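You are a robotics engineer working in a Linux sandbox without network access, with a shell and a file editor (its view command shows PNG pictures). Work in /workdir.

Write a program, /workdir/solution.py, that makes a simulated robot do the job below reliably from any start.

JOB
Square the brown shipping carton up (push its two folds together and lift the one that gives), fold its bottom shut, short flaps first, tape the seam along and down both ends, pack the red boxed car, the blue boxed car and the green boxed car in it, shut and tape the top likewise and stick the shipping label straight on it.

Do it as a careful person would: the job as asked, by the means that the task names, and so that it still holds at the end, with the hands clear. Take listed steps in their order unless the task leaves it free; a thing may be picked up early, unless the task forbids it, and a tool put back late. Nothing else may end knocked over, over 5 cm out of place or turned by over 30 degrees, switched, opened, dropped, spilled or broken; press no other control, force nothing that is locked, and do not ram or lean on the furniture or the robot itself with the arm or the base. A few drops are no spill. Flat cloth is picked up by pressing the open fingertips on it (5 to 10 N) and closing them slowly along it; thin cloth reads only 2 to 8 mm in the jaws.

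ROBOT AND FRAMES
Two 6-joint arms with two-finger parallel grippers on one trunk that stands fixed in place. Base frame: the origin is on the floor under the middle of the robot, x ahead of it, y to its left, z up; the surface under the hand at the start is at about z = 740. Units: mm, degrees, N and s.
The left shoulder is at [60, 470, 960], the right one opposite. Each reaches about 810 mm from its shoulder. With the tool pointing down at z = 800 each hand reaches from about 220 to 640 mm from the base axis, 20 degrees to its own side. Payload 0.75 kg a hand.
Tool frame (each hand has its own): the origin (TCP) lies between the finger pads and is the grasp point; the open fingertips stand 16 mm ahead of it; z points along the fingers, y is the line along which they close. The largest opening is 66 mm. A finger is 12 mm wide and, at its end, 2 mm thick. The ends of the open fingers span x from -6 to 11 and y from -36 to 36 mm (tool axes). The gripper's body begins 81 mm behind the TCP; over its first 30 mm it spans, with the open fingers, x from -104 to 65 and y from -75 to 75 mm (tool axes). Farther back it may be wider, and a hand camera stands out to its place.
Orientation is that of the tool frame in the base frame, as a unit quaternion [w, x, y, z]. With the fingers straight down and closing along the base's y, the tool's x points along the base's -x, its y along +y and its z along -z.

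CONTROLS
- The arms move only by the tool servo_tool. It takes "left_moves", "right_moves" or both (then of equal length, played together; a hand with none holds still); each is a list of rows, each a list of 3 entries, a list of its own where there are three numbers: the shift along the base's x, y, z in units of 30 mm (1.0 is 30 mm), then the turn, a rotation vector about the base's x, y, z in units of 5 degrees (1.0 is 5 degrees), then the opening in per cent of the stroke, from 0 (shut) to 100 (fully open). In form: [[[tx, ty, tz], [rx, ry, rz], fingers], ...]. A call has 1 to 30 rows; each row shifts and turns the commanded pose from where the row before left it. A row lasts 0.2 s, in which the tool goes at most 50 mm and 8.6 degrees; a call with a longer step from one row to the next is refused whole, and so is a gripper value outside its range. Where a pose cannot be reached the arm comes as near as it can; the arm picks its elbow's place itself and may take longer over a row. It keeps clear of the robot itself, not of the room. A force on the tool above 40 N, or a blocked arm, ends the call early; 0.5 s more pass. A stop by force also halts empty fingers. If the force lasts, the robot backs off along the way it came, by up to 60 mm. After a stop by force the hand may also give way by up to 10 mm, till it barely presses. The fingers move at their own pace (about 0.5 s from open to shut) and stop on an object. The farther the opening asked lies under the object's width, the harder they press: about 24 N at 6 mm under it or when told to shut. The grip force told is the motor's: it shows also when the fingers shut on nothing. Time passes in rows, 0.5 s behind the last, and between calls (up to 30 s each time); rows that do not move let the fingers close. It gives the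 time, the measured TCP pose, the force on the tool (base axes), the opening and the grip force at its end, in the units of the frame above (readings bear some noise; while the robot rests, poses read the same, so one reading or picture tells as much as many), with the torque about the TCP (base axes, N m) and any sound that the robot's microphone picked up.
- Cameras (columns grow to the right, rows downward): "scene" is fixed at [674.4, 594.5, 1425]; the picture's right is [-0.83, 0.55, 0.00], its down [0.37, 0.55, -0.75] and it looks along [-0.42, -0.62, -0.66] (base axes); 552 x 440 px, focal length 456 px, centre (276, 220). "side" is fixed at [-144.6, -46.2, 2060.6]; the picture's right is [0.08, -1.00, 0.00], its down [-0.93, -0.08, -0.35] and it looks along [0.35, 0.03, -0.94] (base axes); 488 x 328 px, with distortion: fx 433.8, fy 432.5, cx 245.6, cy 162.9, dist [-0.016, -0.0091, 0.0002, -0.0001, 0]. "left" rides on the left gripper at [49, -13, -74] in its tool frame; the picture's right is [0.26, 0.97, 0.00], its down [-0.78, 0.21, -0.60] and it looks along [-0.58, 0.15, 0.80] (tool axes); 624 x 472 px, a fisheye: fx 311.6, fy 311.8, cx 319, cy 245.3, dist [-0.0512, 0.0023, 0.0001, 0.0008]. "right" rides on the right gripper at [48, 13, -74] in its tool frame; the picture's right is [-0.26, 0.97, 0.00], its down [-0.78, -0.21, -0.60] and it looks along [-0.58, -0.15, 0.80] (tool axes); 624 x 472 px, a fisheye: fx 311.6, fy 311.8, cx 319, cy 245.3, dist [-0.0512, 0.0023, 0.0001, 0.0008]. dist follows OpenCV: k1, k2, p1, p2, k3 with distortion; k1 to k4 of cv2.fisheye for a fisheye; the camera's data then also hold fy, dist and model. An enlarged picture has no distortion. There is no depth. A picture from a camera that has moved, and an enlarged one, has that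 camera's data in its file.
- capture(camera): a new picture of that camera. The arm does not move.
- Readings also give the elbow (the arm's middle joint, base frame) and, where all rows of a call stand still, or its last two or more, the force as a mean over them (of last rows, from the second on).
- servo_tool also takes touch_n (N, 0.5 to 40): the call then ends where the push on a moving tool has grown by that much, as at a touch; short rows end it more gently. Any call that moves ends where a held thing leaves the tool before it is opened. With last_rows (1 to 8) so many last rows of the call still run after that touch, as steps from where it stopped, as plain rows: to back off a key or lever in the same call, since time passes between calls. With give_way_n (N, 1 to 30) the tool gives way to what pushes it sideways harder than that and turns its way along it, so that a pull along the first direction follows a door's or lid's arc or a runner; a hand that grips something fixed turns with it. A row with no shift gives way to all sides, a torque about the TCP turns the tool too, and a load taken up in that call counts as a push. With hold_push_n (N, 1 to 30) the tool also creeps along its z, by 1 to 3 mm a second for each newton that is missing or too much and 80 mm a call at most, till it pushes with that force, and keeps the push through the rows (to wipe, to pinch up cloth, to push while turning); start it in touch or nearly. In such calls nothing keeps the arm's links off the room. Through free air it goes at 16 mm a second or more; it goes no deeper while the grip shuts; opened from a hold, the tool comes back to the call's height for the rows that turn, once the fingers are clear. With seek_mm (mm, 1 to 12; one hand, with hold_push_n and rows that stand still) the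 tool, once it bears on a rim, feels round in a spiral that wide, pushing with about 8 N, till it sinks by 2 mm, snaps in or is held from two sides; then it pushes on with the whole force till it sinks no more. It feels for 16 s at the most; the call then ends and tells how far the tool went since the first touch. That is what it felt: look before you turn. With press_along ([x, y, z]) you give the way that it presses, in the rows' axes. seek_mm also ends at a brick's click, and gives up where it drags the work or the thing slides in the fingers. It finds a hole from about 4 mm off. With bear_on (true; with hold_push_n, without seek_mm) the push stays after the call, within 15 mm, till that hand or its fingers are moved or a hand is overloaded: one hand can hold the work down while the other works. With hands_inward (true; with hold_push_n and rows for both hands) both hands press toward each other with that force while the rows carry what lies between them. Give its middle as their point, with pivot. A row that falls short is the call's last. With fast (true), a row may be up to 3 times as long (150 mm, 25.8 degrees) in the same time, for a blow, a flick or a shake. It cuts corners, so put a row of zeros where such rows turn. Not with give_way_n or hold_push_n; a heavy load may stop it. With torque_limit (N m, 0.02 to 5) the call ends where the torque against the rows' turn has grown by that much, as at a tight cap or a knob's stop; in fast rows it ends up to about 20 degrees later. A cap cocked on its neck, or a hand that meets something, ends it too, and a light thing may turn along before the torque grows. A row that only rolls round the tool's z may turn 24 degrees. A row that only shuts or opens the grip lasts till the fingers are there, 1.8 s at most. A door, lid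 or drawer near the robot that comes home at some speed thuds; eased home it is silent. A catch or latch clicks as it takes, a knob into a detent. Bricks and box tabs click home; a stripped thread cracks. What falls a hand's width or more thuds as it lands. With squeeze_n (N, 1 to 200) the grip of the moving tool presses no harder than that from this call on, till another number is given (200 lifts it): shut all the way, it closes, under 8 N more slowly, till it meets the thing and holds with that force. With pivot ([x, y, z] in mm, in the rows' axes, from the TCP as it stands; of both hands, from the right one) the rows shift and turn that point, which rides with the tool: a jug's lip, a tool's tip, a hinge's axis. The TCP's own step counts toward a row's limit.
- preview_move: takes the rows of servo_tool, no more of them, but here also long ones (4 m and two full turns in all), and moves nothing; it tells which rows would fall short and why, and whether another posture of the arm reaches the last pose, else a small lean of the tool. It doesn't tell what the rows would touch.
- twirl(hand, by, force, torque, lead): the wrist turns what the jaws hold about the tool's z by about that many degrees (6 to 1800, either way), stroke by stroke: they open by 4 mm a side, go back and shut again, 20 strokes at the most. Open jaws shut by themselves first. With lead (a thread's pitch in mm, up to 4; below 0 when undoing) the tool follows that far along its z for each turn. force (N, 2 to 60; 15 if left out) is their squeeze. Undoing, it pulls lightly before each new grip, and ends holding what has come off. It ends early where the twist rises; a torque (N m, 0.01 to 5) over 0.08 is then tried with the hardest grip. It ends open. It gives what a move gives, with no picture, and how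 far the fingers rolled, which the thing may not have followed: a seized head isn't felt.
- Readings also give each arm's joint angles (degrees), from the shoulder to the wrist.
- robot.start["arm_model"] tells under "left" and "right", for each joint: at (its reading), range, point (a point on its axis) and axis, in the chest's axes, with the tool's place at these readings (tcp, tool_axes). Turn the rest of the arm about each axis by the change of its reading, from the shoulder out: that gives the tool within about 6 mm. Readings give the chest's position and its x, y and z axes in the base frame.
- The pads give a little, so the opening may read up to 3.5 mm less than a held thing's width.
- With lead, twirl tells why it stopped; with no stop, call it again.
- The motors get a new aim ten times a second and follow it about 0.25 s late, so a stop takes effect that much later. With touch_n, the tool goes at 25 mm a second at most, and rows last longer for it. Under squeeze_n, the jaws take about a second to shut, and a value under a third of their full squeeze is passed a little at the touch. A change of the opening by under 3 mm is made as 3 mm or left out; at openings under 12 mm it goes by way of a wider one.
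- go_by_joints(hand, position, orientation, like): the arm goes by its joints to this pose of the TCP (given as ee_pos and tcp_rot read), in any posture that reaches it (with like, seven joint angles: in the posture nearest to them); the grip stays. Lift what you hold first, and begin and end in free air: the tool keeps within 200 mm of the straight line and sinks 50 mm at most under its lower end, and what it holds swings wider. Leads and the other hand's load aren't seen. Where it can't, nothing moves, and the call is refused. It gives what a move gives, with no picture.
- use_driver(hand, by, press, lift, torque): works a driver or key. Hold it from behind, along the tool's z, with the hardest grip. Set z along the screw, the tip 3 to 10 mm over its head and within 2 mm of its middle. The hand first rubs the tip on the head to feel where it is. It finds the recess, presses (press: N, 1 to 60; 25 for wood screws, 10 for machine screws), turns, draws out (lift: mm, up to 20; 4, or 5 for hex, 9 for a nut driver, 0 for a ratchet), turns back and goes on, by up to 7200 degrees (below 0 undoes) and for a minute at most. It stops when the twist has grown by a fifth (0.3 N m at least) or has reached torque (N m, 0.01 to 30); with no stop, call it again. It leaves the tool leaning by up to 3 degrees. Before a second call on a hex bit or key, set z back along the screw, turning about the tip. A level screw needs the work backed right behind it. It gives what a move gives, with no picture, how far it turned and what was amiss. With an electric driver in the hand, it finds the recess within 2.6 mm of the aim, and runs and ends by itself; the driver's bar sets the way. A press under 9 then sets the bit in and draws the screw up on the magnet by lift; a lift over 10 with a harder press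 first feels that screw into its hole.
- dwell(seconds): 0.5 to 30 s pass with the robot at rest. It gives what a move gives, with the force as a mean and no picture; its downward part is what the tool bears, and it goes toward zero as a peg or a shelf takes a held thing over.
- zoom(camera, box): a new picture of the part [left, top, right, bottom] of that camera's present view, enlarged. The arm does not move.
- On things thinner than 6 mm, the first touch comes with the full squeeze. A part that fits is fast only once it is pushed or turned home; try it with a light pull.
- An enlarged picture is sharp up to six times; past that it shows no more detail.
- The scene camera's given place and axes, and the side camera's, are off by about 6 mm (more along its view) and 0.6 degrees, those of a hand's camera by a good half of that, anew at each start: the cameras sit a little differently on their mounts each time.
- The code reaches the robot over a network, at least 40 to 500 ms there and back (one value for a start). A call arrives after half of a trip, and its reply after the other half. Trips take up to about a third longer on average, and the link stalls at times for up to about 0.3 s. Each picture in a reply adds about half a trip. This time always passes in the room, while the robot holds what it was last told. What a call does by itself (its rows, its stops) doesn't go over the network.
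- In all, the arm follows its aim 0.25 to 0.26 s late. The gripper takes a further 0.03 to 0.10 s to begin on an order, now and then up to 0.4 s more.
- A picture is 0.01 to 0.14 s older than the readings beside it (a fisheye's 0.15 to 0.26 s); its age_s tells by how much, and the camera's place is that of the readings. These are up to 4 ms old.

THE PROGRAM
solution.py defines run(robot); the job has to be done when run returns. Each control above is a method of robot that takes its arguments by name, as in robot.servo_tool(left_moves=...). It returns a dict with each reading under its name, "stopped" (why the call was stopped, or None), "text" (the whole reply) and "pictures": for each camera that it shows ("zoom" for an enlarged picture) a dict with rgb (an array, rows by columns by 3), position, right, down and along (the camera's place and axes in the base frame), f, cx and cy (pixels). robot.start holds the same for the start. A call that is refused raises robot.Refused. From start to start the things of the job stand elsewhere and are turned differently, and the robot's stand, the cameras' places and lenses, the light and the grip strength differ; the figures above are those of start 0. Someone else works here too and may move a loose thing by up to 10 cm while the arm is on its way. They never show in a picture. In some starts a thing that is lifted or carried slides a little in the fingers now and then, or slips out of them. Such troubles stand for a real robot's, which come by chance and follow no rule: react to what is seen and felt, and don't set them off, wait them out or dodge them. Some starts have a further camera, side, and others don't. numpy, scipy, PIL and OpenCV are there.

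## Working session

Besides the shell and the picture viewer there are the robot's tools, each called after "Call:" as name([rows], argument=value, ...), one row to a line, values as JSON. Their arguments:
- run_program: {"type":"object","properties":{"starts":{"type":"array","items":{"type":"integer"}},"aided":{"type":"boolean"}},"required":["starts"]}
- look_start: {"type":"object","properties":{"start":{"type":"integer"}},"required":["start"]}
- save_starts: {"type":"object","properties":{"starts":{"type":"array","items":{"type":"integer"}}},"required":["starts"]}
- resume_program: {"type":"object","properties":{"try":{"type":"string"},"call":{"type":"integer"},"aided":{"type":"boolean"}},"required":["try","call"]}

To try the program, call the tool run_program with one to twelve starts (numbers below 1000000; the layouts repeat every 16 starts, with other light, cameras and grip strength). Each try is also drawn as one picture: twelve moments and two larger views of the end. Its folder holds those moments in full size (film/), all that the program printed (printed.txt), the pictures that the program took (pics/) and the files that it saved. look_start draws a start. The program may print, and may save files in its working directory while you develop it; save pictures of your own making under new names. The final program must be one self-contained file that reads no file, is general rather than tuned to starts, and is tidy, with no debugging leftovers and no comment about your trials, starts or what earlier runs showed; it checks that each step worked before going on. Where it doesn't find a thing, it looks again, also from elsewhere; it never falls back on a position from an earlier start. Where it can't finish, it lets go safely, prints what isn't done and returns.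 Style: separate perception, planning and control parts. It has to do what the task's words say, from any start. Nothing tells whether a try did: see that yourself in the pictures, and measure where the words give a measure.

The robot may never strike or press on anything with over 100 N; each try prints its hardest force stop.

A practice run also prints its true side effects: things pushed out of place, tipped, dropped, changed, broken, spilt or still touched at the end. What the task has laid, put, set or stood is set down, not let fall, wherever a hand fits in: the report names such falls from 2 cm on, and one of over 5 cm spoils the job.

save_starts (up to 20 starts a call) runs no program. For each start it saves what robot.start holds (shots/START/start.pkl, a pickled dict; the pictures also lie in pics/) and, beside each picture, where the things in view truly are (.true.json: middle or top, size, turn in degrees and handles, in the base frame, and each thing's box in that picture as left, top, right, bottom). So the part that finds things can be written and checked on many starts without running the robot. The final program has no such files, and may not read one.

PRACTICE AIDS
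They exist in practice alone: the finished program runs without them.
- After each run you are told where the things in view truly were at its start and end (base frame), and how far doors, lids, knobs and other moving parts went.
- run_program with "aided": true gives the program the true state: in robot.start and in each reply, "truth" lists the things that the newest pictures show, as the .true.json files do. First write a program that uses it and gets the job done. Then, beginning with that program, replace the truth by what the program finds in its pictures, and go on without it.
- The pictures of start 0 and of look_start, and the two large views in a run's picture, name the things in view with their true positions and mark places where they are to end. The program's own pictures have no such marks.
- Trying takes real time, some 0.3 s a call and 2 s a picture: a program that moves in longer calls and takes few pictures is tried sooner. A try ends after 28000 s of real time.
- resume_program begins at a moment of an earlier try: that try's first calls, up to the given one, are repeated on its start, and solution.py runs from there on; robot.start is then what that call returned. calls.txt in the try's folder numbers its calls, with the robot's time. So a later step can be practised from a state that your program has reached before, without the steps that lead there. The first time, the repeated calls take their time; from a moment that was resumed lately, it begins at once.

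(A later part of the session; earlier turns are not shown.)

View /workdir/runs/115_start62/film.png

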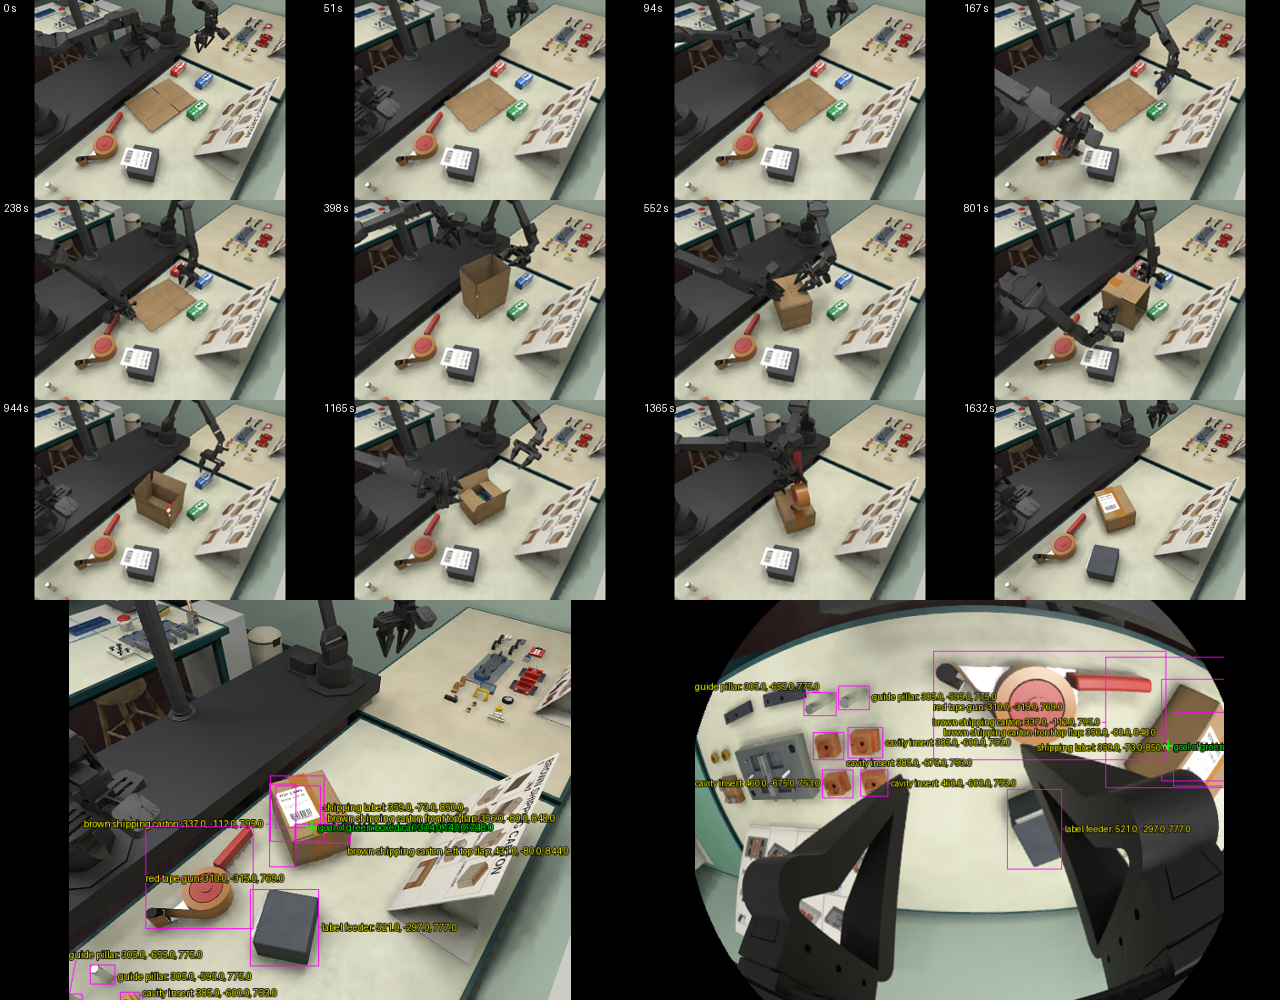

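```bash
cd /workdir && wc -l src/*.py && cat x.sh && cat src/k_ctrl.py
```

```text
   247 src/a_geom.py
    80 src/b_cam.py
   208 src/c_perc.py
   269 src/d_shape.py
   181 src/dev.py
   158 src/f_space.py
    61 src/g_post.py
   487 src/h_plan.py
   328 src/k_ctrl.py
   208 src/m_look.py
   754 src/p_job.py
  2981 total
#!/bin/bash
# x.sh first last [ck] [python line] : build solution.py for a dev run
if [ -n "$3" ]; then ck=",ck='$3'"; fi
printf "%s\ndef run(robot): dev_run(robot,$1,$2$ck)\n" "$4" > /tmp/extra.py; ./mk.sh /tmp/extra.py


# ---------------------------------------------------------------- control

ROW_SECONDS = 0.2
STROKE = 66.0
NOTHING = np.zeros((0, 4))


class Trouble(Exception):
    """A step did not come off."""


class Arm:
    """One arm: where it truly is (pose), where it is meant to be (aim) and what it was told (sent).

    Its joints sag under gravity and stick within a dead band, so orders lead the aim by both."""

    SAG = vec(0.13, 0.143, 0.167, 0.58, 0.58, 0.58)
    GIVE = vec(0.68, 0.2, 0.19, 1.15, 0.45, 1.5)
    STICK = vec(0.14, 0.28, 0.26, 0.15, 0.15, 0.15)
    STICK_UNDER_LOAD = vec(0, 0.06, 0.03, 0.1, 0.1, 0.1)

    def __init__(self, side):
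        self.side = side
        self.errors = ArmErrors(side)
        self.sent = None
        self.grip = STROKE
        self.hold()

    def read(self, reply):
        key = self.side + "_"
        self.reading = Pose(reply[key + "ee_pos"], from_quat(reply[key + "tcp_rot"]))
        self.joints = np.array(reply[key + "joint angles"], float)[[0, 1, 3, 4, 5, 6]]
        self.force = np.array(reply.get(key + "mean force", reply[key + "ft_force"]), float)
        self.opening = float(reply[key + "opening"])
        if self.sent is None:
            self.give_in()

    @property
    def pose(self):
        return self.errors.tool(self.joints) @ arm_chain(self.side, self.joints)[2].inv() @ self.reading

    @property
    def tip(self):
        return self.pose.at(self.nose)

    def lag(self):
        """From where the nose is to where it is meant to be."""
        return self.aim.at(self.nose) - self.tip

    def hand(self, opening=None):
        """Balls that make up the hand and what it holds."""
        opening = max(self.grip, self.opening) if opening is None else opening
        return np.concatenate([hand_balls(self.side, opening), self.burden])

    def hold(self, balls=NOTHING, load=None, nose=TIP_MIDDLE):
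        """Note what the hand holds: its balls, its mass and middle, and the point that does the pushing."""
        self.burden, self.load, self.nose = balls, load, nose

    def balls(self):
        return arm_balls(self.side, self.posture, self.errors, self.hand())

    def give_in(self):
        """Take the present place as the aim, as the robot does after a stop."""
        self.sent, self.aim, self.posture = self.reading, self.pose, self.joints
        self.lean, self.trim, self.push = np.zeros(6), np.zeros(6), np.zeros(3)

    def recalibrate(self, errors):
        self.errors, self.aim = errors, errors.tool(self.posture)

    def order(self, aim, push):
        """Take on a new aim and a force to push with there; returns the pose to ask for."""
        joints = self.errors.joints(aim, self.posture)
        if joints is None:
            raise Trouble(f"the {self.side} arm cannot reach {aim.p.round()}")
        own, lever = own_weight(self.side, joints), levers(self.side, joints, self.nose)
        borne = -lever @ push
        if self.load:
            borne += levers(self.side, joints, self.load[1])[:, 2] * -9.81 * self.load[0]
        bracing = self.GIVE * (lever @ (push - self.push))
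        self.lean = np.clip(self.lean + (joints - self.posture + bracing) / 0.1, -1, 1)
        self.trim = self.trim * np.exp(-np.abs(joints - self.posture).max() / 25)
        self.aim, self.posture, self.push = aim, joints, push
        stick = self.STICK + self.STICK_UNDER_LOAD * np.abs(own + borne)
        return arm_chain(self.side, joints + self.lean * stick - self.SAG * own - self.GIVE * borne + self.trim)[2]

    def compliance(self):
        """How far (mm) the nose gives for each newton, as a matrix."""
        lever = levers(self.side, self.posture, self.nose)
        return lever.T @ (np.radians(self.GIVE)[:, None] * lever) * 1000

    def felt(self):
        """The force with which the nose pushes, from how the joints are deflected."""
        miss = self.posture - self.errors.joints(self.pose, self.posture)
        doubt = self.STICK + self.STICK_UNDER_LOAD * np.abs(own_weight(self.side, self.posture))
        bends = levers(self.side, self.posture, self.nose) * (self.GIVE / doubt)[:, None]
        return self.push + np.linalg.solve(bends.T @ bends + np.eye(3) / 400, bends.T @ (miss / doubt))

    def row(self, aim, push):
        """The row of servo_tool that heads for an aim."""
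        order = self.order(aim, push)
        shift, spun = order.p - self.sent.p, to_rotvec(order.R @ self.sent.R.T)
        shift *= min(1.0, 49.0 / max(np.linalg.norm(shift), 1e-9))
        spun *= min(1.0, 8.5 / max(np.linalg.norm(spun), 1e-9))
        self.sent = moved_camera(self.sent, np.append(shift, spun))
        return [np.round(shift / 30, 6).tolist(), np.round(spun / 5, 6).tolist(), self.grip / STROKE * 100]

    def correct(self):
        """Lead each joint further toward its aim by what it now falls short."""
        miss = np.clip(self.posture - self.errors.joints(self.pose, self.posture), -2, 2)
        astray = np.abs(miss) > 0.08
        self.trim = self.trim + np.where(astray & (self.lean * np.sign(miss) > 0.5), miss, 0)
        self.lean = np.where(astray, np.sign(miss), self.lean)


class Rig:
    """The robot's controls, in terms of true poses."""

    def __init__(self, robot):
        self.robot = robot
        self.arms = {side: Arm(side) for side in SIDES}
        self.left, self.right = self.arms["left"], self.arms["right"]
        self.table_tints = {}
        self.things = {}
        self.sounds = ""
        self.note(robot.start)

    def note(self, reply):
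        self.sounds += "".join(line for line in reply.get("text", "").splitlines() if line.startswith("heard"))
        for arm in self.arms.values():
            arm.read(reply)
        return reply

    def steps(self, paths, speed, spin):
        """One aim per row for each hand, through its waypoints, the hands keeping step."""
        aims = {side: [self.arms[side].aim] for side in paths}
        for leg in range(max(len(path) for path in paths.values())):
            ends = {side: path[min(leg, len(path) - 1)] for side, path in paths.items()}
            gaps = [aims[side][-1].gap(end) for side, end in ends.items()]
            count = max(1, int(np.ceil(max(max(mm / speed, deg / spin) for mm, deg in gaps) / ROW_SECONDS)))
            for side, end in ends.items():
                start = aims[side][-1]
                aims[side] += [start.toward(end, (k + 1) / count) for k in range(count)]
        return {side: poses[1:] for side, poses in aims.items()}

    def move(self, paths=None, grips=None, pushes=None, speed=180.0, spin=35.0, rest=0, **options):
        """Straight moves through waypoints, openings in mm, pushes in N; returns why they were stopped, or None."""
        paths = {side: [path] if isinstance(path, Pose) else list(path) for side, path in (paths or {}).items()}
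        for side, grip in (grips or {}).items():
            self.arms[side].grip = float(np.clip(grip, 0, STROKE))
            paths.setdefault(side, [self.arms[side].aim])
        for side in pushes or {}:
            paths.setdefault(side, [self.arms[side].aim] * 3)
        return self.play(self.steps(paths, speed, spin), rest, pushes, **options)

    def play(self, aims, rest=0, pushes=None, **options):
        """Send one row for each aim; each hand's push changes evenly on the way."""
        plans = {}
        for side, poses in aims.items():
            now = self.arms[side].push
            plan = list(zip(poses, np.linspace(now, (pushes or {}).get(side, now), len(poses) + 1)[1:]))
            plans[side] = plan + plan[-1:] * rest
        for first in range(0, len(next(iter(plans.values()))), 30):
            rows = {side + "_moves": [self.arms[side].row(aim, push) for aim, push in plan[first:first + 30]]
                    for side, plan in plans.items()}
            stopped = self.note(self.robot.servo_tool(**rows, **options))["stopped"]
            if stopped:
                for side in aims:
                    self.arms[side].give_in()
                return stopped
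        return None

    def perform(self, steps, lag=30.0):
        """Run steps one by one; a stop, or a hand that stays far behind its aim, is trouble.

        Open fingers hold nothing, so it is no trouble where the robot stops because a thing has left them."""
        for step in steps:
            loose = all(arm.grip > 10 and not len(arm.burden) for arm in map(self.arms.get, step.hands))
            for _ in range(4):
                stopped = self.move(step.hands, pushes=step.pushes, speed=step.speed, spin=22, rest=1)
                if not (stopped and loose and "left the tool" in stopped):
                    break
            if stopped:
                raise Trouble(stopped)
            if any(np.linalg.norm(self.arms[side].lag()) > lag for side in step.hands):
                raise Trouble("a hand strayed from its way")

    def grip(self, side, opening):
        """Work the fingers; returns the opening that they come to."""
        self.move(grips={side: opening}, rest=3)
        return self.arms[side].opening

    def dwell(self, seconds):
        self.note(self.robot.dwell(seconds=seconds))

    def settle(self, *sides, within=1.5):
        """Trim out what is left between aim and place, in free air."""
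        for _ in range(3):
            astray = [arm for arm in map(self.arms.get, sides) if max(arm.aim.gap(arm.pose)) > within]
            if not astray:
                return
            for arm in astray:
                arm.correct()
            self.play({arm.side: [arm.aim] for arm in astray}, rest=1)

    def back_off(self, *sides, by=45.0):
        """End all pushing and draw hands back, against their fingers' direction and a little upward."""
        self.move({side: self.arms[side].pose for side in sides}, pushes={side: np.zeros(3) for side in sides}, rest=1)
        ways = {side: [arm.aim.shifted(by * way) for way in (0.4 * EZ - arm.aim.z, 0.7 * EZ - 0.4 * arm.aim.z, EZ)
                       if self.room(side).follow([arm.aim.shifted(by * way)], arm.posture)]
                for side, arm in self.arms.items() if side in sides}
        if any(ways.values()):
            self.move({side: way[0] for side, way in ways.items() if way}, speed=70, rest=1)

    def room(self, side, without=(), hand=None, alone=False):
        """What an arm has to keep clear of, leaving out the things whose names begin as given."""
        arm, other = self.arms[side], self.arms[SIDES[side == "left"]]
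        boxes = {name: box for name, box in {**FIXTURES, **self.things}.items() if not name.startswith(tuple(without))}
        return Room(side, arm.errors, arm.hand() if hand is None else hand, boxes, None if alone else other.balls())

    def best_posture(self, side, poses, without=(), hand=None):
        return self.room(side, without, hand, alone=True).best_posture(poses, self.arms[side].posture)

    def ease(self, steps, grips, without=("carton",)):
        """The room (mm) that each hand, empty and so far open, has on these steps."""
        for side, grip in grips.items():
            yield self.best_posture(side, track(steps, side), without, hand_balls(side, grip))[1]

    def clearance(self, boxes, without):
        """The least distance from these blocks to other things."""
        return self.room("left", ("table", *without)).block_gaps(np.concatenate([box.balls(26) for box in boxes])).min()

    def begin(self, steps, grips, without=("carton",), pace=1.0):
        """Bring each hand to the start of the steps, in the posture from which it follows them best."""
        postures = {side: self.best_posture(side, track(steps, side), without, self.arms[side].hand(grip))[0]
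                    for side, grip in grips.items()}
        if any(posture is None for posture in postures.values()):
            raise Trouble("it is out of reach")
        for number, side in enumerate(grips):
            if number == 0:
                self.make_way(side, postures[side])
            self.go(side, postures[side], grips[side], pace)
        self.settle(*grips)

    def make_way(self, side, posture):
        """Park the other arm if it is idle and stands where this one is to go."""
        other = self.arms[SIDES[side == "left"]]
        if not other.push.any() and not len(other.burden) and self.room(side).gaps(posture)[-1] < 45:
            self.park(other.side)

    def park(self, *sides):
        for side in sides:
            self.go(side, rest_joints(side))

    def go(self, side, posture, grip=None, pace=1.0):
        """Take an arm round all known things to a posture."""
        arm = self.arms[side]
        if np.abs(posture - arm.posture).max() < 0.05 and grip in (None, arm.grip):
            return
        route = self.room(side, hand=arm.hand(max(grip or 0, arm.grip, arm.opening))).route(arm.posture, posture)
        if route is None:
            raise Trouble(f"the {side} arm finds no way")
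        arm.grip = arm.grip if grip is None else grip
        stopped = self.travel(side, route, pace)
        if not stopped and np.linalg.norm(arm.lag()) > 20:
            stopped = self.swing(side, posture)
        if stopped:
            raise Trouble(f"the {side} arm was stopped on its way: {stopped}")

    def travel(self, side, route, pace=1.0):
        """Move by the joints through postures; where the wrist is nearly straight, rows won't do."""
        arm, postures = self.arms[side], []
        arm.trim = np.zeros(6)
        route = [arm.posture] + list(np.reshape(route, (-1, 6)))
        for a, b in zip(route, route[1:]):
            probes = [arm.errors.tool(q) for q in np.linspace(a, b, 9)]
            mm, deg = 8 * np.max([p.gap(q) for p, q in zip(probes, probes[1:])], axis=0)
            count = int(max(mm / 215, deg / 38, np.abs(b - a).max() / 46) / pace / ROW_SECONDS) + 1
            postures += list(np.linspace(a, b, count + 1)[1:])
        while postures:
            bent = [q[4] * np.sign(arm.posture[4]) > WRIST_BENT for q in postures]
            count = bent.index(False) if False in bent else len(bent)
            rows, postures = [arm.errors.tool(q) for q in postures[:count]], postures[count:]
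            stopped = rows and self.play({side: rows}, 0 if postures else 2, {side: np.zeros(3)})
            if postures and not stopped:
                beyond = [k for k, q in enumerate(postures) if abs(q[4]) > WRIST_BENT] or [len(postures) - 1]
                for count in beyond[:9:2]:
                    stopped = self.swing(side, postures[count])
                    if stopped != "refused":
                        break
                postures = postures[min(count + 1, len(postures) - 1):] if abs(arm.posture[4]) > WRIST_BENT else []
            if stopped:
                return stopped
        return None

    def swing(self, side, joints):
        """Go to a posture by the joints."""
        arm, pose = self.arms[side], arm_chain(side, joints)[2]
        try:
            stopped = self.note(self.robot.go_by_joints(
                hand=side, position=pose.p.tolist(), orientation=to_quat(pose.R),
                like=np.insert(joints, 2, 0.0).tolist()))["stopped"]
        except self.robot.Refused:
            return "refused"
        arm.give_in()
        if not stopped:
            arm.sent, arm.aim, arm.posture = pose, arm.errors.tool(joints), joints
        return stopped

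    def view(self, camera, picture):
        """A picture with the camera's true pose, its colour cast and what the robot itself hides of it."""
        view = View(picture)
        view.camera = camera
        if camera in self.arms:
            arm = self.arms[camera]
            view.joints = nearest_joints(camera, arm.reading, arm.joints)
            view.mount = arm.reading.inv() @ view.pose
            view.pose = arm.errors.camera(view)
        view = view.without(np.concatenate([arm_balls(side, arm.joints, arm.errors, hand_balls(side, arm.opening))
                                            for side, arm in self.arms.items()]))
        if camera not in self.table_tints:
            self.table_tints[camera] = table_tint(view)
        view.table_tint = self.table_tints[camera]
        return view

    def look(self, camera):
        return self.view(camera, self.robot.capture(camera=camera)["pictures"][camera])
```

```bash
cd /workdir && sed -n 1,400p src/p_job.py
```

```text
# ---------------------------------------------------------------- the job

BOTH_HANDS = {"left": 50, "right": 50}
# Two fingertips on one side and one on the other all bear, however the hands are aligned.
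THREE_POINTS = {"left": 42, "right": 12}
DRAGGING_HANDS = {"left": 14, "right": 14}
HOOKING = 56
LONG_FLAP_HANDS = {"right": 0, "left": 50}
FOLDING_STATIONS = stations((380, 405, 355, 430), (10, -25, 40, -60), (-108, -96, -120), RIM_ON_FLAPS)
RAISING_STATIONS = stations((380, 355, 405, 330), (10, -25, 45, -60), (-92, -80, -104), RIM_ON_FLAPS)
PACKING_STATIONS = (stations((405, 430, 380), (10, 40, -20), (-115, -125), RIM_ON_BOTTOM)
                    + stations((370, 340, 400), (10, 40, -20), (10, 0), RIM_ON_BOTTOM))
TAPING_STATIONS = stations((350, 335, 365, 380), (-55, -35, -70, -15, 5), (-30, -34, -26, -21), RIM_ON_FLAPS)


class Job:
    def __init__(self, robot):
        self.rig = Rig(robot)
        self.watch = Watch(self.rig)
        self.grips = {}
        self.carried = {}
        self.held = None
        self.gun_home = self.gun_stand = self.gun_left_at = None
        self.drags, self.springback = 0, SPRINGBACK

    def stages(self):
        return [("finding the things", self.watch.survey),
                ("making room", self.make_room),
                ("squaring the carton up", self.square_up),
                ("folding the bottom's short flaps", self.fold_short_flaps),
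                ("folding the bottom's long flaps", self.fold_long_flaps),
                ("taping the bottom", self.tape),
                ("turning the carton over", self.turn_over),
                *[(f"packing the {name}", partial(self.pack, name)) for name in CARS],
                ("folding the top's short flaps", self.fold_short_flaps),
                ("folding the top's long flaps", self.fold_long_flaps),
                ("taping the top", self.tape),
                ("sticking the label on", self.stick_label),
                ("putting the gun back", self.return_gun)]

    # ------------------------------------------------------------ what the stages share

    def attempt(self, act, tries=3):
        """Act, and after trouble get clear and act again."""
        for left in reversed(range(tries)):
            try:
                return act()
            except Trouble:
                if not left:
                    raise
                self.get_clear()

    def achieve(self, act, done, failure):
        """Work on the carton and look at it, till it is as wanted."""
        for _ in range(3):
            try:
                act()
            except Trouble as trouble:
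                failure = str(trouble)
                self.get_clear()
            self.watch.see_carton()
            if done(self.watch.carton):
                return
        raise Trouble(failure)

    def get_clear(self):
        """Open the empty hands, note what has been lost, and draw back."""
        for side, arm in self.rig.arms.items():
            if len(arm.burden) and arm.opening < arm.grip + 2:
                arm.hold()
            if not len(arm.burden) and arm.grip < max(10, arm.opening - 2):
                self.rig.grip(side, arm.opening + 25)
        self.rig.back_off(*SIDES)
        for side, arm in 2 * list(self.rig.arms.items()):
            if self.rig.room(side).gaps(arm.posture).min() < 0:
                self.rig.back_off(side)

    def carton_room(self, carton, *rims):
        return self.rig.clearance([carton_box(carton._replace(rim=rim)) for rim in rims], ("carton",))

    def best_drag(self, start, goal, spots):
        return choose([((spot, lean), abs(lean - 20) / 5) for spot in spots for lean in (20, 10, 32, 45)],
                      lambda way: self.rig.ease(dragging_steps(start, goal, *way), DRAGGING_HANDS, ("carton", "table")))

    def dragging(self, start, goal, spots):
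        way, _ = self.best_drag(start, goal, spots)
        if way is None:
            raise Trouble("it is out of reach")
        return dragging_steps(start, goal, *way)

    def at_carton(self, plan, grips, nose=TIP_MIDDLE):
        """Bring the hands to the start of the steps that plan gives, and see that the carton is still there."""
        rig, watch = self.rig, self.watch
        for side in grips:
            if not len(rig.arms[side].burden):
                rig.arms[side].nose = nose
        for _ in range(3):
            steps = plan(watch.carton)
            rig.begin(steps, grips, ("carton", "table"))
            views = [rig.look(side) for side in grips if not len(rig.arms[side].burden)]
            if watch.carton_stayed(views or watch.look_from("right", watch.carton.rim.p, 360, 45, toward=-90)):
                return steps
            if not watch.carton_moved():
                break
        steps = plan(watch.carton)
        rig.begin(steps, grips, ("carton", "table"))
        return steps

    def best_grip(self, name, place, grips, opening):
        side = THINGS[name].side
        return choose(grips, lambda grip: self.rig.ease(taking_steps(side, place, grip), {side: opening}, (name, "table")))

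    def reach_for(self, name, grips, opening):
        """Put the fingers round a thing, by the best of the grips."""
        rig, watch, side = self.rig, self.watch, THINGS[name].side
        rig.arms[side].hold()
        before = None
        for _ in range(4):
            place = watch.places[name]
            grip, _ = self.best_grip(name, place, grips, opening)
            if grip is None:
                raise Trouble(f"the {name} is out of reach")
            rig.begin(taking_steps(side, place, grip), {side: opening}, (name, "table"))
            if watch.stayed(name) or before and within(place, before, 5, 3):
                steps = taking_steps(side, watch.places[name], grip)
                rig.perform(steps[:1])
                rig.settle(side, within=1)
                rig.perform(steps[1:2], lag=12)
                rig.settle(side)
                self.grips[name] = grip
                return
            before = place
            watch.find(name)
        raise Trouble(f"the {name} does not stay put")

    def lift(self, name):
        self.watch.forget(name)
        self.carried[THINGS[name].side] = name
        self.rig.perform(taking_steps(THINGS[name].side, self.watch.places[name], self.grips[name])[2:])

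    def set_down(self, name, place, opening):
        """Lower a held thing onto the table; where the robot's body bars the way, a little farther out."""
        rig, side = self.rig, THINGS[name].side
        arm = rig.arms[side]
        rig.begin(setting_steps(side, place, self.grips[name]), {side: arm.grip}, ("table",), pace=0.7)
        arm.nose = TIP_MIDDLE
        for place in (place.shifted(outward, 0, 0) for outward in (0, 8, 16)):
            steps = setting_steps(side, place, self.grips[name])
            rig.perform([steps[1]._replace(pushes={side: -3 * EZ})], lag=80)
            if arm.lag()[2] > -10:
                break
        else:
            raise Trouble(f"the {name} does not come down on the table")
        arm.hold()
        rig.move(grips={side: opening}, pushes={side: np.zeros(3)}, rest=2)
        self.watch.note(name, place)
        rig.perform(steps[:1])

    def let_go(self):
        """Put back what the hands hold, and take them clear."""
        self.get_clear()
        for side, name in self.carried.items():
            if len(self.rig.arms[side].burden):
                self.set_down(name, self.watch.places[name], GUN_OPENING if name == "gun" else STROKE)
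        self.rig.park(*SIDES)

    # ------------------------------------------------------------ squaring

    def make_room(self):
        """Lay the gun aside if it is where the carton will be worked on."""
        rig, watch = self.rig, self.watch
        for name in CARS:
            watch.find(name)
        watch.find("feeder")
        work = Carton(TAPING_STATIONS[0][0], RIM_ON_FLAPS, np.zeros(4))

        def rate(stand):
            yield 2 * rig.clearance(gun_boxes(stand).values(), ("gun", "carton")) - 10
            yield 2 * rig.clearance(gun_boxes(stand).values(), ("gun", "robot", "feeder")) - 10
            yield min(np.linalg.norm(stand.at(x, 0, 0)[:2] - work.rim.p[:2]) for x in (-157, 0, 150)) - 170
            room = Room("right", rig.right.errors, hand_balls("right", GUN_OPENING),
                        {**rig.room("right", ("gun", "table")).boxes, "work": carton_box(work)})
            yield room.best_posture(track(taking_steps("right", stand, GUN_GRIPS[0][0]), "right"), rig.right.posture)[1]

        self.gun_home = self.gun_left_at = watch.find("gun")
        stands = [(stand, cost + 10) for stand, cost in stations(
            range(260, 500, 35), range(-440, -290, 35), range(-170, 11, 20), 0, self.gun_home)
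            if stand.at(GUN_BALLS[:, :3])[:, 1].min() > -480]
        stand, _ = choose(stands + [(self.gun_home, 0)], rate)
        if stand not in (None, self.gun_home):
            self.gun_stand = stand
            self.attempt(self.take_gun)
            self.lay_gun_down()

    def square_up(self):
        """Open the flat carton, stand it up and bend it square; each look tells what is still to do."""
        watch = self.watch
        for _ in range(14):
            tube = watch.carton
            try:
                if tube.rim.z[2] > 0.9:
                    self.bend_square()
                elif tube.skew < 55 and self.best_raising(tube)[1] > 0:
                    self.stand_up()
                elif tube.skew < 81 or not self.drag_flat_carton():
                    self.push_folds()
            except Trouble:
                self.get_clear()
            watch.see_carton()
            if watch.carton.rim.z[2] > 0.9 and abs(watch.carton.skew) < 5:
                watch.square = True
                return
            if tube.rim.z[2] > 0.9 and abs(watch.carton.skew) < 20:
                self.springback += watch.carton.skew * np.sign(tube.skew)
        raise Trouble("it does not stand square")

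    def rate_standing(self, tube, rim):
        standing = tube._replace(rim=rim)
        yield self.carton_room(standing._replace(skew=SPRINGBACK), rim)
        yield from self.rig.ease(sum(bending_steps(standing, SPRINGBACK), []), BOTH_HANDS)
        yield 6 + min(self.rig.ease(short_flap_steps(rim)[0], BOTH_HANDS))

    def best_standing(self, tube):
        """Where the lying carton is best stood up."""
        middle = lowest_wall(tube) @ FLAT_TO_MIDDLE
        return choose([(rim, cost + abs(rim.p[1] - middle.p[1]) / 40) for rim, cost in RAISING_STATIONS],
                      partial(self.rate_standing, tube))[0]

    def best_raising(self, tube, place=None):
        """The place, the hand, and its dip and slant for standing the lying carton up."""
        def rate(way):
            yield room
            yield from self.rig.ease(sum(raising_steps(tube, *way), []), {way[1]: HOOKING})

        place = place or self.best_standing(tube) or RAISING_STATIONS[0][0]
        room = 12 + self.carton_room(tube, tipped(tube, 32).rim)
        return choose([((place, *way), cost) for way, cost in RAISINGS], rate)

    def rate_opening(self, flat, angle, place, standing):
        steps = feeling_steps(flat) + sum(opening_steps(flat, angle, place), [])
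        yield from self.rig.ease(steps, THREE_POINTS, ("carton", "table"))
        yield self.best_raising(lying_tube(place, 90 - SPRINGBACK), standing)[1]

    def drag_flat_carton(self):
        """Drag the flat carton to where it is best opened and stood up; false if it lies well already."""
        rig, watch = self.rig, self.watch
        here = lowest_wall(watch.carton) @ FLAT_TO_MIDDLE
        standing = self.best_standing(lying_tube(lowest_wall(watch.carton), 90 - SPRINGBACK))

        def flat_at(middle):
            return lying_tube(middle @ FLAT_TO_MIDDLE.inv(), FLAT_ANGLE)

        def rate(middle):
            flat = middle @ FLAT_TO_MIDDLE.inv()
            if middle is not here:
                yield 8 + self.carton_room(watch.carton, *[flat_at(frame).rim for frame in between(here, middle, 5)[1:]])
            yield from self.rate_opening(flat, FLAT_ANGLE, flat, standing)
            if middle is not here:
                yield self.best_drag(here, middle, FLAT_SPOTS)[1]

        places = stations(range(385, 480, 22), range(-110, 101, 30), range(-106, -73, 8), here.p[2] - TABLE, here)
        goal, _ = choose([(place, 6 + 6 * self.drags + cost / 2) for place, cost in places] + [(here, 0)], rate, 14)
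        if goal in (None, here):
            return False
        self.drags += 1
        steps = self.at_carton(lambda tube: self.dragging(lowest_wall(tube) @ FLAT_TO_MIDDLE, goal, FLAT_SPOTS),
                               DRAGGING_HANDS, BACK_EDGE)
        watch.expect(flat_at(goal))
        rig.perform(steps, lag=40)
        return True

    def push_folds(self):
        """Push the lying carton's folds together and lift the one that gives; it springs back to half open."""
        rig, watch = self.rig, self.watch
        steps = self.at_carton(lambda tube: feeling_steps(lowest_wall(tube)), THREE_POINTS, CAMERA_EDGE)
        flat, angle = lowest_wall(watch.carton), 90 - watch.carton.skew
        standing = self.best_standing(lying_tube(flat, 90 - SPRINGBACK))
        places = stations((410, 440), (0, 50, 100), (-92, -82), 0, flat)
        place, _ = choose([(place, 10 + cost) for place, cost in places] + [(flat, 0)],
                          lambda place: self.rate_opening(flat, angle, place, standing), 8)
        if place is None:
            raise Trouble("it is out of reach")
        rig.perform(steps[:2])
        rig.settle(*SIDES, within=1)
        rig.perform(steps[2:])
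        lifts = {side: -arm.lag()[2] for side, arm in rig.arms.items()}
        if max(lifts.values()) > 6.5:
            raise Trouble("a hand came down on it")
        giving, opening = (lifted(steps, lifts) for steps in opening_steps(flat, angle, place))
        rig.perform(giving[:1])
        rig.settle(*SIDES, within=0.6)
        rig.perform(giving[1:], lag=22)
        if (rig.left.lag() - rig.right.lag()) @ unit(rig.right.tip - rig.left.tip) > 9:
            rig.perform(giving[::-1])
            raise Trouble("its folds do not give")
        watch.expect(lying_tube(place, 90 - SPRINGBACK))
        rig.perform(opening[:4])
        rig.dwell(30)
        rig.perform(opening[4:])

    def stand_up(self):
        rig, watch = self.rig, self.watch
        way, _ = self.best_raising(watch.carton)
        place, side, *_ = way
        self.at_carton(lambda tube: sum(raising_steps(tube, *way), []), {side: HOOKING})
        hooking, carrying = raising_steps(watch.carton, *way)
        rig.perform(hooking, lag=12)
        rig.arms[side].grip = 0
        rig.perform(carrying[:1])
        if not 0.5 < rig.grip(side, 0) < 8:
            raise Trouble("the flap is not between the fingers")
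        watch.expect(watch.carton._replace(rim=place))
        rig.perform(carrying[1:-1])
        rig.grip(side, 40)
        rig.perform(carrying[-1:])

    def bend_square(self):
        rig, watch = self.rig, self.watch
        past = np.clip(self.springback, 25, 56)
        self.station_carton(RAISING_STATIONS, lambda rim: self.rate_standing(watch.carton, rim))
        self.at_carton(lambda tube: sum(bending_steps(tube, past), []), BOTH_HANDS)
        round_flaps, bending, away = bending_steps(watch.carton, past)
        rig.perform(round_flaps[:2], lag=12)
        rig.left.grip = rig.right.grip = 0
        rig.perform(round_flaps[2:])
        if not all(0.5 < rig.grip(side, 0) < 8 for side in SIDES):
            raise Trouble("a flap is not between the fingers")
        watch.expect(watch.carton._replace(skew=0.0))
        rig.perform(bending)
        rig.left.grip = rig.right.grip = 36
        rig.perform(away)

    # ------------------------------------------------------------ folding

    def best_pinch(self, carton, goal):
        return choose(FLAP_PINCHES, lambda pinch: self.rig.ease(sliding_steps(carton, goal, *pinch), {"right": 45}))

    def station_carton(self, places, rate_work):
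        """Slide the carton to the place where the next work is easiest, unless it stands well already."""
        rig, watch = self.rig, self.watch
        watch.carton = facing(watch.carton, heading(-60))

        def rate(rim):
            carton = watch.carton
            if rim is not carton.rim:
                yield 8 + self.carton_room(carton, *between(carton.rim, rim, 5)[1:])
            yield from rate_work(rim)
            if rim is not carton.rim:
                yield self.best_pinch(carton, rim)[1]

        def best_place():
            lowered = [(Pose(vec(*rim.p[:2], watch.carton.rim.p[2]), rim.R), cost + 9) for rim, cost in places]
            return choose(lowered + [(watch.carton.rim, 0)], rate)[0]

        def slide(goal):
            steps = self.at_carton(
                lambda carton: sliding_steps(carton, goal, *self.best_pinch(carton, goal)[0]), {"right": 45})
            rig.perform(steps[1:2])
            if rig.grip("right", 0) < 0.5:
                raise Trouble("the flap is not between the fingers")
            watch.expect(watch.carton._replace(rim=goal))
            rig.perform(steps[2:-1])
            rig.settle("right", within=2)
            rig.grip("right", 40)
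            rig.perform(steps[-1:])

        for _ in range(3):
            place = best_place()
            if place is None:
                raise Trouble("there is no room for it")
            if place is watch.carton.rim:
                return
            rig.park("left")
            self.achieve(partial(slide, place), lambda carton: within(carton.rim, place, 40, 15), "it does not slide")

    def fold_short_flaps(self):
        rig, watch = self.rig, self.watch

        def fold():
            steps = self.at_carton(lambda carton: short_flap_steps(carton.rim, min(0, *carton.flaps[::2]))[0], BOTH_HANDS)
            rig.perform(steps[:-1])
            rig.perform(steps[-1:], lag=14)
            rig.dwell(10)
            rig.perform(short_flap_steps(watch.carton.rim)[1])
            watch.expect(with_flaps(watch.carton, False, 80))

        self.station_carton(FOLDING_STATIONS, lambda rim: rig.ease(short_flap_steps(rim)[0], BOTH_HANDS))
        self.achieve(fold, lambda carton: min(carton.flaps[::2]) > 75, "a short flap stays up")

    def fold_long_flaps(self):
        rig, watch = self.rig, self.watch

        def rate(rim):
            slopes, room = self.best_slopes(rim, HANGING_GUN)
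            yield room + 4 - GUN_SLOPES.get(slopes, 0)
            yield from rig.ease(one_hand("left", [behind_the_gun(rim, 40), behind_the_gun(rim, 3)]), {"left": 0})
            yield from rig.ease(sum(long_flap_steps(rim, -20)[:2], []), LONG_FLAP_HANDS)
            room = Room("right", rig.right.errors, hand_balls("right", GUN_OPENING),
```

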